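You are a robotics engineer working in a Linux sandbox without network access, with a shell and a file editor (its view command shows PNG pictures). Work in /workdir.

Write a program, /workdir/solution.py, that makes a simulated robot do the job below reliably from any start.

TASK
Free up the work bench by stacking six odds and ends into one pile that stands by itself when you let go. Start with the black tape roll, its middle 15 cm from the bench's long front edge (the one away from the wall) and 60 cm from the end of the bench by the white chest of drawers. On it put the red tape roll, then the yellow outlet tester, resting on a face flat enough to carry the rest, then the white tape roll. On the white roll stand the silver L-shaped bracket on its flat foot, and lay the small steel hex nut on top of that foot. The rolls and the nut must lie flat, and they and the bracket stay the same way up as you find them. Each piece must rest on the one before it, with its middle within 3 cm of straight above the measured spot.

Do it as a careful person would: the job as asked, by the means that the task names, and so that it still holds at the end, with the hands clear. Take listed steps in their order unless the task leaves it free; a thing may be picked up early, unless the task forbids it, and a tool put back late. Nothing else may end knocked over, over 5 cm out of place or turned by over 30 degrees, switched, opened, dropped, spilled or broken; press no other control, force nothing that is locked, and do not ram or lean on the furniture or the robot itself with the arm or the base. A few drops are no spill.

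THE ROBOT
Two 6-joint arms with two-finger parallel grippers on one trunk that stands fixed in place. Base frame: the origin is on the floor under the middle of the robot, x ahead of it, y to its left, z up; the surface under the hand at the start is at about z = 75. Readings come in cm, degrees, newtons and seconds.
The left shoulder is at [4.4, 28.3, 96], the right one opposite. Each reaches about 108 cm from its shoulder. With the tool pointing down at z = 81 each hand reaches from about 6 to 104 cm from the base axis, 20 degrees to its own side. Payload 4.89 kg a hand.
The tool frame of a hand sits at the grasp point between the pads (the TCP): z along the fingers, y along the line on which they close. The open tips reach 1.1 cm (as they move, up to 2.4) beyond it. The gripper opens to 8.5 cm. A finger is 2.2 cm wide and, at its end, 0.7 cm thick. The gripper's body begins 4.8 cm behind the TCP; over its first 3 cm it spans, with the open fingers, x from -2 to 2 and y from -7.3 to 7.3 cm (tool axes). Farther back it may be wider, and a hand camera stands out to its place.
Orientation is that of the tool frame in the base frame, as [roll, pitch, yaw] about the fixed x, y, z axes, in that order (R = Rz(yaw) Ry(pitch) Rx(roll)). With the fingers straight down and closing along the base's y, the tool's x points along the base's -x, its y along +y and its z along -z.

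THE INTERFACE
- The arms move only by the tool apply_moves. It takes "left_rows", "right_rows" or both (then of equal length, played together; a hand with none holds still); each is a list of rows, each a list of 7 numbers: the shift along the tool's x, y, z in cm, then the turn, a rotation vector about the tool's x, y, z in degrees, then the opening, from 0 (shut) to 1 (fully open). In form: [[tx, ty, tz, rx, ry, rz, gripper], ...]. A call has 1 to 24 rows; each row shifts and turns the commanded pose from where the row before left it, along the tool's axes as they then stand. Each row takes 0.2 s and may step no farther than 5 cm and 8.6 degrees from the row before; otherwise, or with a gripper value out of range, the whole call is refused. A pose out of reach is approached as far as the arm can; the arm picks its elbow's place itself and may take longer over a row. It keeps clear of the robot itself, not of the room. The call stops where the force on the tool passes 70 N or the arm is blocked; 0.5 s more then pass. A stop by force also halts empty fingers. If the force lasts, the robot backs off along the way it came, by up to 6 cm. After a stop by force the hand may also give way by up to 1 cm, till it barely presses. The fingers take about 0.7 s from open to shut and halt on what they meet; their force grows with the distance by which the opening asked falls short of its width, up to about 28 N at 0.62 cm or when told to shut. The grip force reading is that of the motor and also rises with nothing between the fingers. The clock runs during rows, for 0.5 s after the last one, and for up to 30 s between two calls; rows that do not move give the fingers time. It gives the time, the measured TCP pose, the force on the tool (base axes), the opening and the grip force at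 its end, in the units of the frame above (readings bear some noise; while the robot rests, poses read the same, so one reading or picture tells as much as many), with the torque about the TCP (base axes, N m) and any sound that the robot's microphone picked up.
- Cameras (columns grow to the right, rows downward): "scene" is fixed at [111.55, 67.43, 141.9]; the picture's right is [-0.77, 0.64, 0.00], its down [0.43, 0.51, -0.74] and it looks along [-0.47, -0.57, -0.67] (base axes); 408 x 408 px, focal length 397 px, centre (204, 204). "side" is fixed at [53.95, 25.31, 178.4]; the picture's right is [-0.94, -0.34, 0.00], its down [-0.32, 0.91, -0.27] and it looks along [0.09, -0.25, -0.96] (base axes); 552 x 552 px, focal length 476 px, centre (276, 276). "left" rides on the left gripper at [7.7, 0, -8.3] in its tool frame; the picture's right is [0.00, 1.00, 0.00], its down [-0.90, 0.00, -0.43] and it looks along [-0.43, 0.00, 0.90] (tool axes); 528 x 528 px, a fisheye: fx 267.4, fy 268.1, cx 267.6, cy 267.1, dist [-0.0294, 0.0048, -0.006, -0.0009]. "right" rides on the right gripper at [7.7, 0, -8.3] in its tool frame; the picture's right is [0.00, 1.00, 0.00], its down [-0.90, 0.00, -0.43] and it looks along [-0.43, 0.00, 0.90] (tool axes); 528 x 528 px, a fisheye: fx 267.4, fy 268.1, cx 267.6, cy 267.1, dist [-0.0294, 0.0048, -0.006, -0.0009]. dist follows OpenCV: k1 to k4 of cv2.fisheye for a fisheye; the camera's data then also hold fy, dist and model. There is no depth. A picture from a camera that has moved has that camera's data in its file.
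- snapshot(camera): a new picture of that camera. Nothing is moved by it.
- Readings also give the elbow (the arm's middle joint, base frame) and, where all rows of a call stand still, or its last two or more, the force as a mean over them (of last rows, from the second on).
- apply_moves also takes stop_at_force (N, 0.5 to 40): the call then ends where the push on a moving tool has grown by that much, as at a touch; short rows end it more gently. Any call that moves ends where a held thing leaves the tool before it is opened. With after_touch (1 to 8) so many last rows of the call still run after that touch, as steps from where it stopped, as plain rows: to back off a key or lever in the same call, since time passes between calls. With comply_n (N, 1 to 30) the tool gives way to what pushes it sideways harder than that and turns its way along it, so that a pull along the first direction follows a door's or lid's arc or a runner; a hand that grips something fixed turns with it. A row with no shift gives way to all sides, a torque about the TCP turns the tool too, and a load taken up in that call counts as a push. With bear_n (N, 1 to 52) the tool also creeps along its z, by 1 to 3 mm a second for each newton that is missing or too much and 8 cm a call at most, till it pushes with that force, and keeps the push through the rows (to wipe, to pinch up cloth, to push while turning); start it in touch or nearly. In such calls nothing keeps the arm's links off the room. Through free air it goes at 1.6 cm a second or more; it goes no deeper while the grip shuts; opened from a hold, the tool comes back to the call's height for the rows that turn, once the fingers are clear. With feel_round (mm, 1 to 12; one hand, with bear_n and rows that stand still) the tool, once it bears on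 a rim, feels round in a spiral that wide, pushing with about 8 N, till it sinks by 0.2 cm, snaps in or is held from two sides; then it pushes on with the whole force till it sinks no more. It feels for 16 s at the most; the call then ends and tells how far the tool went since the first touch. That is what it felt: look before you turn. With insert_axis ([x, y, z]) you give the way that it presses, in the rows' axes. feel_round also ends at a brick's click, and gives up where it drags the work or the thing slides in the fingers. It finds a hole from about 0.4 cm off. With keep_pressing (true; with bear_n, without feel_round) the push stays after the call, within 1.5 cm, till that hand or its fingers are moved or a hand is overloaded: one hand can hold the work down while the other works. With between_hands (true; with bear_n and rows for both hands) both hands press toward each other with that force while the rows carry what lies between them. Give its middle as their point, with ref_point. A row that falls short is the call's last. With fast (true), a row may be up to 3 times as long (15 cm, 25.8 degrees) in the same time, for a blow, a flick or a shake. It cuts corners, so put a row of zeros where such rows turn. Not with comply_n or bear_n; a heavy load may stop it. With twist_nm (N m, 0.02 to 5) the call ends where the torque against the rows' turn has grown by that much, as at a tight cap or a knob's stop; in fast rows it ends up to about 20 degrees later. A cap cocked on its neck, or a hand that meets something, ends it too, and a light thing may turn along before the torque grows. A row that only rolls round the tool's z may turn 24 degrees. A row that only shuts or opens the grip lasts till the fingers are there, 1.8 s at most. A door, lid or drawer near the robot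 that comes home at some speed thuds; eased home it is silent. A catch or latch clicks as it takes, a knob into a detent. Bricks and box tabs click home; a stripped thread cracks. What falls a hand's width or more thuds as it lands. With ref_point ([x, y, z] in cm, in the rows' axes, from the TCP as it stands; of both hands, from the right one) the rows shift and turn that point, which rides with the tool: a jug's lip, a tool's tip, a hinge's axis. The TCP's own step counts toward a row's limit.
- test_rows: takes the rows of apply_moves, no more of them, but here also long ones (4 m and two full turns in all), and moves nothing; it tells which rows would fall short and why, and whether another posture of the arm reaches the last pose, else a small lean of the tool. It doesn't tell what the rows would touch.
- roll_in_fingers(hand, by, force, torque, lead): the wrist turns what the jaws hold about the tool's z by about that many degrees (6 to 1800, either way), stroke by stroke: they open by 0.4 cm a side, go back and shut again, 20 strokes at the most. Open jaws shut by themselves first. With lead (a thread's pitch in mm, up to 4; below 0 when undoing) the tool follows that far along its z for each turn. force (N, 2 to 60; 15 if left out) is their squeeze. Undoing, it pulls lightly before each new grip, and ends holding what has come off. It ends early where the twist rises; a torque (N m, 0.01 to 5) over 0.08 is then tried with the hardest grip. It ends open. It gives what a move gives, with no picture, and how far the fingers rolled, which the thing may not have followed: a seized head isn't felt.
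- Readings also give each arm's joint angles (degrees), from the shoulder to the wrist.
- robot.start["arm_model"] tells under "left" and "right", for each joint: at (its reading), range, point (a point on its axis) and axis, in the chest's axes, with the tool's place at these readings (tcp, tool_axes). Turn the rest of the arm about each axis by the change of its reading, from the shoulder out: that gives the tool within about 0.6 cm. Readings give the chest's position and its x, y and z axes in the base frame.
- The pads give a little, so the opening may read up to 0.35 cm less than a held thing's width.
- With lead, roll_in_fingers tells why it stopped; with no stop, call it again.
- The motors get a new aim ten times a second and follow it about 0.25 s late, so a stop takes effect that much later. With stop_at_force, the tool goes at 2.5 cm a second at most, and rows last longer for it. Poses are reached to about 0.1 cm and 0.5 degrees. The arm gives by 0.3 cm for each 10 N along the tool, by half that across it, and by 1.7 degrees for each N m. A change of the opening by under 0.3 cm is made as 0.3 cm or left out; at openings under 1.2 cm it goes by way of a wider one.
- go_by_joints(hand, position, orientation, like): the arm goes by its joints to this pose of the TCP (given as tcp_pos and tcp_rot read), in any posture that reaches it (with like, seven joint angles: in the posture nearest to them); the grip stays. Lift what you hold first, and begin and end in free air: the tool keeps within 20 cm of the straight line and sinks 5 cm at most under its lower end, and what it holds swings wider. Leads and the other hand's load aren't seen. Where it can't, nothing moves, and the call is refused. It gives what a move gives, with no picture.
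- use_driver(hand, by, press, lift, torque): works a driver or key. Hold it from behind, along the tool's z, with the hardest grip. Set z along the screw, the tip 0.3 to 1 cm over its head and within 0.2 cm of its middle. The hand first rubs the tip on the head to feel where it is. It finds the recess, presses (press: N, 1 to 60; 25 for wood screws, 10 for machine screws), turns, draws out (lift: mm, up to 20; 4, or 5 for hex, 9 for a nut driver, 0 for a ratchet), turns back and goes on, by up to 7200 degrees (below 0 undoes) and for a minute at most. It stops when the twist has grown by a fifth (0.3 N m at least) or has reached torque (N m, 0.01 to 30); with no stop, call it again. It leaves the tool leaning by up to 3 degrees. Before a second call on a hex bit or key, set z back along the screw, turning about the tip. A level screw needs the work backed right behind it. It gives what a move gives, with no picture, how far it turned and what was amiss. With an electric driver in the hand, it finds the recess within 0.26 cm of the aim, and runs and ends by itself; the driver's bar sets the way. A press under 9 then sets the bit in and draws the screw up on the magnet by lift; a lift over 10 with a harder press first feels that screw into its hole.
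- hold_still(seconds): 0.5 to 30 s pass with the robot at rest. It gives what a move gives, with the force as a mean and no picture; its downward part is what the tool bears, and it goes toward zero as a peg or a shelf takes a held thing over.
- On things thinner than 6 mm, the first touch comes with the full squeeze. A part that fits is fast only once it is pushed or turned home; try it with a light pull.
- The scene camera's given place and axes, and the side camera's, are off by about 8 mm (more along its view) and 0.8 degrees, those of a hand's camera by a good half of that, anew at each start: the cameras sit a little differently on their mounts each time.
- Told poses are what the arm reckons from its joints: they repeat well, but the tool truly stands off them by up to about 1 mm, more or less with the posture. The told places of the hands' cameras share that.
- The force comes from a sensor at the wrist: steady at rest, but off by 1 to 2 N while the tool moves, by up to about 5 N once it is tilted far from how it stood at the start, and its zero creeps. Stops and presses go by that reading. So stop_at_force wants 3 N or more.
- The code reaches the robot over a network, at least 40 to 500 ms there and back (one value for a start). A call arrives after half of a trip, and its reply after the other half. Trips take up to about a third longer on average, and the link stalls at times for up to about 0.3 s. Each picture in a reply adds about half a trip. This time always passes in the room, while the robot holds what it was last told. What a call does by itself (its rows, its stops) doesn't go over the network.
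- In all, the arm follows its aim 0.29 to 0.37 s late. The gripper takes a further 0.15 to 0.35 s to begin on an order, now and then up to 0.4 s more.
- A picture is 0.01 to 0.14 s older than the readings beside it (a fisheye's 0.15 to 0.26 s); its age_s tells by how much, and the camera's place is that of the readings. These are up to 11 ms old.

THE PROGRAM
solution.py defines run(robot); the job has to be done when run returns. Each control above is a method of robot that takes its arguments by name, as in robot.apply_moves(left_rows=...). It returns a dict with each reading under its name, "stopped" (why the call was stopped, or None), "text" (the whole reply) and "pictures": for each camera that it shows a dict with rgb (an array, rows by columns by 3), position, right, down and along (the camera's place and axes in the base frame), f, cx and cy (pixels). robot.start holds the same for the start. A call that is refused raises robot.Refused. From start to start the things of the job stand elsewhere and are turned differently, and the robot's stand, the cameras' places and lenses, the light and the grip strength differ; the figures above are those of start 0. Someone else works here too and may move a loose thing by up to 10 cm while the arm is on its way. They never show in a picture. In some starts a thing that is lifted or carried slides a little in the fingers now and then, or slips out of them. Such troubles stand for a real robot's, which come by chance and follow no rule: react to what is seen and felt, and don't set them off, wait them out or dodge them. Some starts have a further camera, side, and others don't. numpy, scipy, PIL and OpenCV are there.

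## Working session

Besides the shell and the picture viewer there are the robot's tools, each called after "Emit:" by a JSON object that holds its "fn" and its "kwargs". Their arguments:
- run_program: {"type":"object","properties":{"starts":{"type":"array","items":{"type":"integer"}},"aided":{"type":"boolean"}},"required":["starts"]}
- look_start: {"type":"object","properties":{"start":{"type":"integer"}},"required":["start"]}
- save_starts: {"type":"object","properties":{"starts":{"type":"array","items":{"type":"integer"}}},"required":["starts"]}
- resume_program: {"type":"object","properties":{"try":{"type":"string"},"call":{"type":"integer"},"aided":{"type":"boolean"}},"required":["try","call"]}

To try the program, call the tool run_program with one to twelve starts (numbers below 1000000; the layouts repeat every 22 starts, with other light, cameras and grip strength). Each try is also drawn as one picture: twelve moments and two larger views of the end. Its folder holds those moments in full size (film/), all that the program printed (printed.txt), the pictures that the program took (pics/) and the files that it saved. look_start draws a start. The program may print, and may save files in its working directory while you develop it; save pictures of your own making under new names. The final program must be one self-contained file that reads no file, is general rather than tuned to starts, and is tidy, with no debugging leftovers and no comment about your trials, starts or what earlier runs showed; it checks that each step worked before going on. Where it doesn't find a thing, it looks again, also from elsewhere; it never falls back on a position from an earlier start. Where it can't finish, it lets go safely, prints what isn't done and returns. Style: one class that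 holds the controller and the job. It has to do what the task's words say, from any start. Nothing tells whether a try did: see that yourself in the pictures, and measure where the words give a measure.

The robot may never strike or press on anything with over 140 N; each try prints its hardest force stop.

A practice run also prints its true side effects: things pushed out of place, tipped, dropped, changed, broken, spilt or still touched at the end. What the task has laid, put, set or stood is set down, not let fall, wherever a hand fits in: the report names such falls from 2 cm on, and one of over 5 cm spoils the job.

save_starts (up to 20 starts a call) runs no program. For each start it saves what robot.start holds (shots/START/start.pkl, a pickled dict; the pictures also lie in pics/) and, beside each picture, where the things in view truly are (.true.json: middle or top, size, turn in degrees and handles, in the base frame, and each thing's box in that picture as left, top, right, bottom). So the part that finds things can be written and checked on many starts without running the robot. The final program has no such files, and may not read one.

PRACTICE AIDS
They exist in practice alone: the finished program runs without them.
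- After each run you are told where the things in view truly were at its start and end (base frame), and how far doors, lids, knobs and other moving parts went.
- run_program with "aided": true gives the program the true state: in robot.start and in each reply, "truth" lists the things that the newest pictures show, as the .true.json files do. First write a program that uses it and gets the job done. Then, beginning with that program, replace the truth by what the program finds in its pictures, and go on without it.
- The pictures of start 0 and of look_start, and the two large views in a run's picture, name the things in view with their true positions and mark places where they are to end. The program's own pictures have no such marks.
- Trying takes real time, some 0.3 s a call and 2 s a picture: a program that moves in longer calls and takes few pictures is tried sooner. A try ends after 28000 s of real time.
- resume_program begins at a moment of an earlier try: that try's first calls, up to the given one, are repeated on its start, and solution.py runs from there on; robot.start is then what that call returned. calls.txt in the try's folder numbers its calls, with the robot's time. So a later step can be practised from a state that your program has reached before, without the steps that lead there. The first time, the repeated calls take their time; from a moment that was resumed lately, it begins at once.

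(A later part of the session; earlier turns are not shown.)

```bash
cd /workdir; cut -c1-210 runs/006_start19/dev.txt; tail -1 runs/006_start5/dev.txt
```

```text
62  calibrate -> True {'left': [-0.19, 0.92, -1.31, 0.18, -0.06, -0.22], 'right': [-0.06, 0.15, 0.14, -0.13, 0.45, -0.02]} 
62  measure_bench -> True q=0.81 <20.42 -23.20 75.00 y45 l0.0> 
62   pick_out black roll <74.88 4.34 75.00 y45 l0.0> (58,22) -> True  
62   pick_out red roll <74.88 4.34 75.00 y45 l0.0> (58,22) -> True  
62   pick_out tester <74.88 4.34 75.00 y45 l0.0> (58,22) -> True  
62   pick_out white roll <74.88 4.34 75.00 y45 l0.0> (58,22) -> True  
62   pick_out bracket <74.88 4.34 75.00 y45 l0.0> (58,22) -> True  4s
79    confirm nut (V,V) <85.22 33.32 75.00 y97 l0.0> -> True q=0.68 <85.22 33.33 75.00 y94 l0.0> 
79   pick_out nut <74.88 4.34 75.00 y45 l0.0> (58,22) -> True  
79  sweep (black roll,red roll,tester,white roll,bracket,nut) -> None  9s
79 survey -> None {'black roll': '<56.95 -20.12 75.00 y45 l0.0>', 'red roll': '<54.15 -4.29 75.00 y45 l0.0>', 'tester': '<67.54 -10.93 75.00 y135 l0.0>', 'white roll': '<45.94 -9.08 75.00 y45 l0.0>', 'bracket':
79  plan black roll -> {black roll right w6.2 y330 t0}  
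86   confirm black roll (V) -> True q=0.70 <57.01 -20.13 75.00 y45 l0.0> 
89   confirm black roll (V) -> True q=0.70 <57.01 -20.10 75.00 y45 l0.0> 
96   see_held (1.50,0.15,0,0,0,0) -> 0.06 q=0.74 <57.05 -20.05 75.00 y45 l0.0> 
96  take {black roll right w6.2 y330 t0} -> True [56.99, -20.12, 77.1, 15.1, -0.2] w=6.12 g=25.8 F=[-0.3, -0.3, 1.0] 
102  carry <73.47 8.59 75.00 y45 l0.0> -> True [73.4, 8.51, 78.97, 15.1, -0.1] w=6.12 g=25.4 F=[-0.8, -0.1, -0.9] 
102   see_held -> 0.04 q=0.73 <73.42 8.58 76.86 y45 l0.5> 
107   touch_down [73.45, 8.54, 77.11, 15.1, -0.2] 0.70 -> True [73.49, 8.55, 77.17, 15.1, -0.1] w=6.12 g=25.2 F=[-0.2, -0.4, 0.9] 
107   see_held -> 0.03 q=0.75 <73.51 8.64 75.07 y45 l0.4> 
112  set_down <73.47 8.59 75.00 y45 l0.0> -> True  
112 move black roll -> <73.47 8.59 75.00 y45 l0.0>  
120  see_on_pile black roll (V,V) -> <73.49 8.58 75.03 y45 l1.1> q=0.71 <73.49 8.58 75.03 y45 l1.1> 
120 check_pile -> None  
120  plan red roll -> {red roll right w6.2 y345 t0}  
123   confirm red roll (V) -> True q=0.77 <54.17 -4.29 75.00 y45 l0.0> 
126   confirm red roll (V) -> True q=0.81 <54.16 -4.27 75.00 y45 l0.0> 
132   see_held (1.50,0.15,0,0,0,0) -> 0.04 q=0.77 <54.16 -4.23 75.00 y45 l0.0> 
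132  take {red roll right w6.2 y345 t0} -> True [54.2, -4.26, 77.0, 30.3, 0.1] w=6.01 g=23.7 F=[-0.6, 0.0, 0.5] 
136  carry <64.99 5.76 75.00 y45 l0.0> [54.16, -4.23, 75.0] -> True [64.99, 5.66, 78.76, 30.3, 0.1] w=6.01 g=23.8 F=[-0.8, -0.6, -0.6] 
136  see_held -> 0.97 q=0.73 <64.89 5.66 75.79 y45 l0.3> 
141   touch_down [65.0, 5.67, 77.97, 30.3, -0.15] 1.50 -> True [65.02, 5.67, 78.11, 30.3, -0.4] w=6.01 g=24.0 F=[-0.3, -0.5, 0.7] 
146  set_on_bench -> None  
146 move red roll -> None  
153  pick_out red roll (V,V) <64.89 5.66 75.00 y45 l0.0> (17,17) -> True  
153 seek red roll -> None {'red roll': '<64.91 5.70 75.00 y45 l0.0>'} 
153  plan red roll -> {red roll left w6.2 y300 t0}  
162   confirm red roll (V) -> True q=0.79 <64.91 5.72 75.00 y45 l0.0> 
164   confirm red roll (V) -> True q=0.81 <64.91 5.70 75.00 y45 l0.0> 
171   see_held (1.50,0.15,0,0,0,0) -> 0.04 q=0.80 <64.94 5.73 75.00 y45 l0.0> 
171  take {red roll left w6.2 y300 t0} -> True [64.91, 5.63, 77.03, -14.6, -0.0] w=6.19 g=26.2 F=[-0.2, 0.2, 0.4] 
173  carry <64.99 5.76 75.00 y45 l0.0> [64.94, 5.73, 75.0] -> True [64.95, 5.71, 78.81, -14.6, -0.0] w=6.19 g=25.9 F=[0.4, -0.2, -0.1] 
173  see_held -> 0.03 q=0.78 <64.96 5.80 76.76 y45 l0.0> 
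176  carry <73.49 8.58 76.90 y45 l0.0> -> True [73.49, 8.4, 80.74, -14.6, -0.0] w=6.19 g=25.9 F=[0.2, -0.2, -0.7] 
176   see_held -> 0.03 q=0.79 <73.50 8.49 78.72 y45 l0.0> 
182   touch_down [73.48, 8.48, 78.92, -14.6, -0.0] 0.70 -> True [73.44, 8.47, 78.92, -14.6, -0.0] w=6.19 g=25.5 F=[-0.2, -0.2, 1.2] 
182   see_held -> 0.01 q=0.80 <73.46 8.55 76.90 y45 l0.0> 
187  set_down <73.49 8.58 76.90 y45 l0.0> -> True  
187 move red roll -> <73.49 8.58 76.90 y45 l0.0>  
195  see_on_pile red roll (V,V) -> <73.34 8.54 77.02 y45 l2.3> q=0.77 <73.34 8.54 77.02 y45 l2.3> 
195 check_pile -> None  
195  plan tester -> {tester right w3.2 y180 t0}  
203   confirm tester (V) -> True q=0.68 <67.57 -10.93 75.00 y135 l0.0> 
206   confirm tester (V) -> True q=0.72 <67.62 -10.95 75.00 y135 l0.0> 
212   see_held (1.50,0.15,0,0,0,0) -> 0.09 q=0.61 <67.69 -10.90 75.00 y135 l0.0> 
212  take {tester right w3.2 y180 t0} -> True [67.62, -10.93, 77.78, -45.1, 0.0] w=3.2 g=25.7 F=[0.2, -0.4, 0.3] 
216  carry <72.05 -1.31 75.00 y180 l0.0> [67.69, -10.9, 75.0] -> True [72.02, -1.37, 79.95, 0.0, -0.0] w=3.2 g=25.8 F=[-0.2, -0.6, -0.7] 
216  see_held -> 0.21 q=0.66 <72.20 -1.31 77.03 y-180 l0.6> 
220  carry <73.34 8.54 78.80 y180 l0.0> -> True [73.22, 8.43, 83.95, -0.0, -0.3] w=3.2 g=26.1 F=[-0.6, 0.0, -0.7] 
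220   see_held -> 0.04 q=0.71 <73.37 8.50 80.99 y-180 l0.4> 
226   touch_down [73.18, 8.46, 81.76, -0.06, -0.0] 0.70 -> True [73.18, 8.45, 81.58, -0.0, -0.0] w=3.2 g=26.0 F=[-0.7, -0.2, 1.6] 
226   see_held -> 0.04 q=0.71 <73.36 8.53 78.66 y-180 l0.0> 
231  set_down <73.34 8.54 78.80 y180 l0.0> -> True  
231 move tester -> <73.34 8.54 78.80 y180 l0.0>  
238  see_on_pile tester (V,V) -> <73.16 8.44 78.82 y-180 l2.4> q=0.69 <73.16 8.44 78.82 y-180 l2.4> 
238 check_pile -> None  
238  plan white roll -> {white roll right w6.2 y345 t0}  
242   confirm white roll (V) -> True q=0.67 <45.97 -9.08 75.00 y45 l0.0> 
245   confirm white roll (V) -> True q=0.72 <45.99 -9.08 75.00 y45 l0.0> 
251   see_held (1.50,0.15,0,0,0,0) -> 0.07 q=0.64 <45.99 -9.01 75.00 y45 l0.0> 
251  take {white roll right w6.2 y345 t0} -> True [46.03, -9.07, 77.13, 30.0, -0.1] w=6.01 g=23.6 F=[-0.6, -0.1, 0.4] 
   STOP ['_move', '_carry'] stopped in row 14 (right hand): the held thing left the tool; the commanded pose is now the measured [-1.1, -0.7, 0.1]
255  carry <64.98 2.23 75.00 y45 l0.0> [45.99, -9.01, 75.0] -> False [64.99, 2.18, 78.94, 30.0, -0.1] w=5.0 g=0.1 F=[-1.1, -0.7, 0.1] 
260 move white roll -> None  
267  pick_out white roll (V,V) <64.96 2.23 75.00 y45 l0.0> (17,17) -> True  
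267 seek white roll -> None {'white roll': '<61.58 0.03 75.00 y45 l0.0>'} 
267  plan white roll -> {white roll right w6.2 y345 t0}  
271   confirm white roll (V) -> True q=0.70 <61.60 0.07 75.00 y45 l0.0> 
273   confirm white roll (V) -> True q=0.74 <61.63 0.06 75.00 y45 l0.0> 
280   see_held (1.50,0.15,0,0,0,0) -> 0.04 q=0.73 <61.64 0.10 75.00 y45 l0.0> 
280  take {white roll right w6.2 y345 t0} -> True [61.66, 0.04, 77.04, 29.9, -0.0] w=6.01 g=23.7 F=[-0.7, -0.3, 0.8] 
282  carry <64.98 2.23 75.00 y45 l0.0> [61.64, 0.1, 75.0] -> True [65.0, 2.21, 78.82, 29.9, -0.0] w=6.01 g=24.0 F=[-1.0, -0.2, -0.7] 
282  see_held -> 0.05 q=0.72 <65.01 2.24 76.77 y45 l0.5> 
286  carry <73.16 8.44 81.50 y45 l0.0> -> True [73.04, 8.36, 85.32, 30.0, -0.3] w=6.01 g=23.6 F=[-0.9, -0.2, -0.3] 
286   see_held -> 0.05 q=0.61 <73.04 8.40 83.30 y45 l0.6> 
291   touch_down [73.18, 8.38, 83.52, 29.9, -0.5] 0.70 -> True [73.22, 8.43, 83.84, 30.0, -0.1] w=6.01 g=23.7 F=[-0.4, -0.2, 0.2] 
291   see_held -> 0.31 q=0.60 <73.22 8.48 81.51 y45 l0.4> 
296  set_down <73.16 8.44 81.50 y45 l0.0> -> True  
296 move white roll -> <73.16 8.44 81.50 y45 l0.0>  
304  see_on_pile white roll (V,V) -> <73.11 8.41 81.62 y45 l0.2> q=0.70 <73.11 8.41 81.62 y45 l0.2> 
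304 check_pile -> None  
304  plan bracket -> {bracket left w0.2 y90 t30}  
314   confirm bracket (V) -> True q=0.64 <104.00 32.56 75.00 y-121 l0.0> 
316   confirm bracket (V) -> True q=0.62 <104.02 32.59 75.00 y-121 l0.0> 
323   see_held (1.50,0.15,0,0,0,0) -> 0.05 q=0.68 <104.07 32.60 75.00 y-121 l0.0> 
323  take {bracket left w0.2 y90 t30} -> True [105.05, 35.36, 80.39, -30.75, 29.9] w=0.25 g=20.7 F=[-0.4, -1.3, 0.2] 
329  carry <80.90 14.59 75.00 y-180 l0.0> [104.07, 32.6, 75.0] -> True [83.76, 15.19, 82.84, -89.95, 29.6] w=0.25 g=20.4 F=[-0.2, -0.2, -1.1] 
329  see_held -> 0.14 q=0.69 <80.88 14.54 77.35 y-180 l0.6> 
333  carry <72.01 8.41 83.40 y-180 l0.0> -> True [74.9, 9.05, 91.52, -90.25, 29.5] w=0.25 g=20.8 F=[-0.4, -0.5, -0.4] 
333   see_held -> 0.11 q=0.62 <71.93 8.35 85.98 y180 l0.6> 
339   touch_down [74.98, 9.06, 88.95, -90.11, 28.9] 0.70 -> True [74.99, 9.05, 88.82, -90.25, 28.9] w=0.25 g=20.9 F=[-0.4, -0.1, 0.4] 
339   see_held -> 0.03 q=0.66 <72.03 8.38 83.27 y180 l0.0> 
344  set_down <72.01 8.41 83.40 y-180 l0.0> -> True  
344 move bracket -> <72.01 8.41 83.40 y-180 l0.0>  
352  see_on_pile bracket (V,V) -> <72.08 8.61 83.53 y-180 l2.0> q=0.50 <72.08 8.61 83.53 y-180 l2.0> 
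352 check_pile -> None  
352  plan nut -> {nut left w1.6 y240 t0}  
356   confirm nut (V) -> True q=0.68 <85.24 33.32 75.00 y98 l0.0> 
358   confirm nut (V) -> True q=0.69 <85.22 33.33 75.00 y98 l0.0> 
364   see_held (1.50,0.15,0,0,0,0) -> 0.00 q=0.69 <85.22 33.33 75.00 y98 l0.0> 
364  take {nut left w1.6 y240 t0} -> True [85.26, 33.33, 77.5, -22.0, -0.0] w=1.66 g=25.9 F=[0.3, -0.5, 0.2] 
   STOP ['_move', '_carry'] stopped in row 13 (left hand): the held thing left the tool; the commanded pose is now the measured  [0.1, -0.2, 0.4]
368  carry <72.07 19.90 75.00 y120 l0.0> [85.22, 33.33, 75.0] -> False [72.06, 19.99, 78.93, -0.4, 0.1] w=0.0 g=21.4 F=[0.1, -0.2, 0.4] 
373 move nut -> None  
389   confirm nut (V,V) <71.79 20.02 75.00 y60 l0.0> -> True q=0.65 <71.81 20.03 75.00 y59 l0.0> 
389  pick_out nut (V,V) <72.03 19.99 75.00 y45 l0.0> (17,17) -> True  
389 seek nut -> None {'nut': '<71.81 20.03 75.00 y59 l0.0>'} 
389  plan nut -> {nut left w1.6 y300 t0}  
392   confirm nut (V) -> True q=0.67 <71.78 20.04 75.00 y57 l0.0> 
395   confirm nut (V) -> True q=0.66 <71.81 20.08 75.00 y63 l0.0> 
401   see_held (1.50,0.15,0,0,0,0) -> 0.00 q=0.66 <71.81 20.08 75.00 y63 l0.0> 
401  take {nut left w1.6 y300 t0} -> True [71.84, 20.13, 77.51, 2.9, 0.3] w=1.66 g=25.7 F=[-0.1, -0.3, 0.4] 
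403  carry <72.07 19.90 75.00 y60 l0.0> [71.81, 20.08, 75.0] -> True [72.06, 19.9, 79.04, 0.4, 0.3] w=1.66 g=25.3 F=[0.2, 0.1, -0.4] 
403  see_held -> 0.00 q=0.66 <71.81 20.08 75.00 y63 l0.0> 
407  carry <72.08 8.61 83.60 y60 l0.0> -> True [72.14, 8.67, 87.6, -0.1, 0.2] w=1.66 g=25.7 F=[0.1, -0.6, 0.3] 
407   see_held -> 0.00 q=0.66 <71.81 20.08 75.00 y63 l0.0> 
412   touch_down [72.12, 8.66, 86.11, 0.22, 0.3] 0.70 -> True [72.12, 8.63, 86.17, 0.4, 0.5] w=1.66 g=26.4 F=[-0.4, -0.1, 1.1] 
412   see_held -> 0.00 q=0.66 <71.81 20.08 75.00 y63 l0.0> 
416  set_down <72.08 8.61 83.60 y60 l0.0> -> True  
416 move nut -> <72.08 8.61 83.60 y60 l0.0>  
424  see_on_pile nut (V,V) -> <72.07 8.68 83.60 y65 l0.0> q=0.34 <72.07 8.68 83.60 y65 l0.0> 
424 check_pile -> None  
END 428.2 ['black roll', 'red roll', 'tester', 'white roll', 'bracket', 'nut'] {} {'red roll': 1} {'black roll': 1, 'red roll': 1, 'tester': 1, 'white roll': 1, 'bracket': 1, 'nut': 1}
END 322.5 ['black roll', 'red roll', 'tester', 'white roll', 'bracket', 'nut'] {'tester': 1} {} {'black roll': 1, 'red roll': 1, 'tester': 1, 'white roll': 1, 'bracket': 1, 'nut': 1}
```

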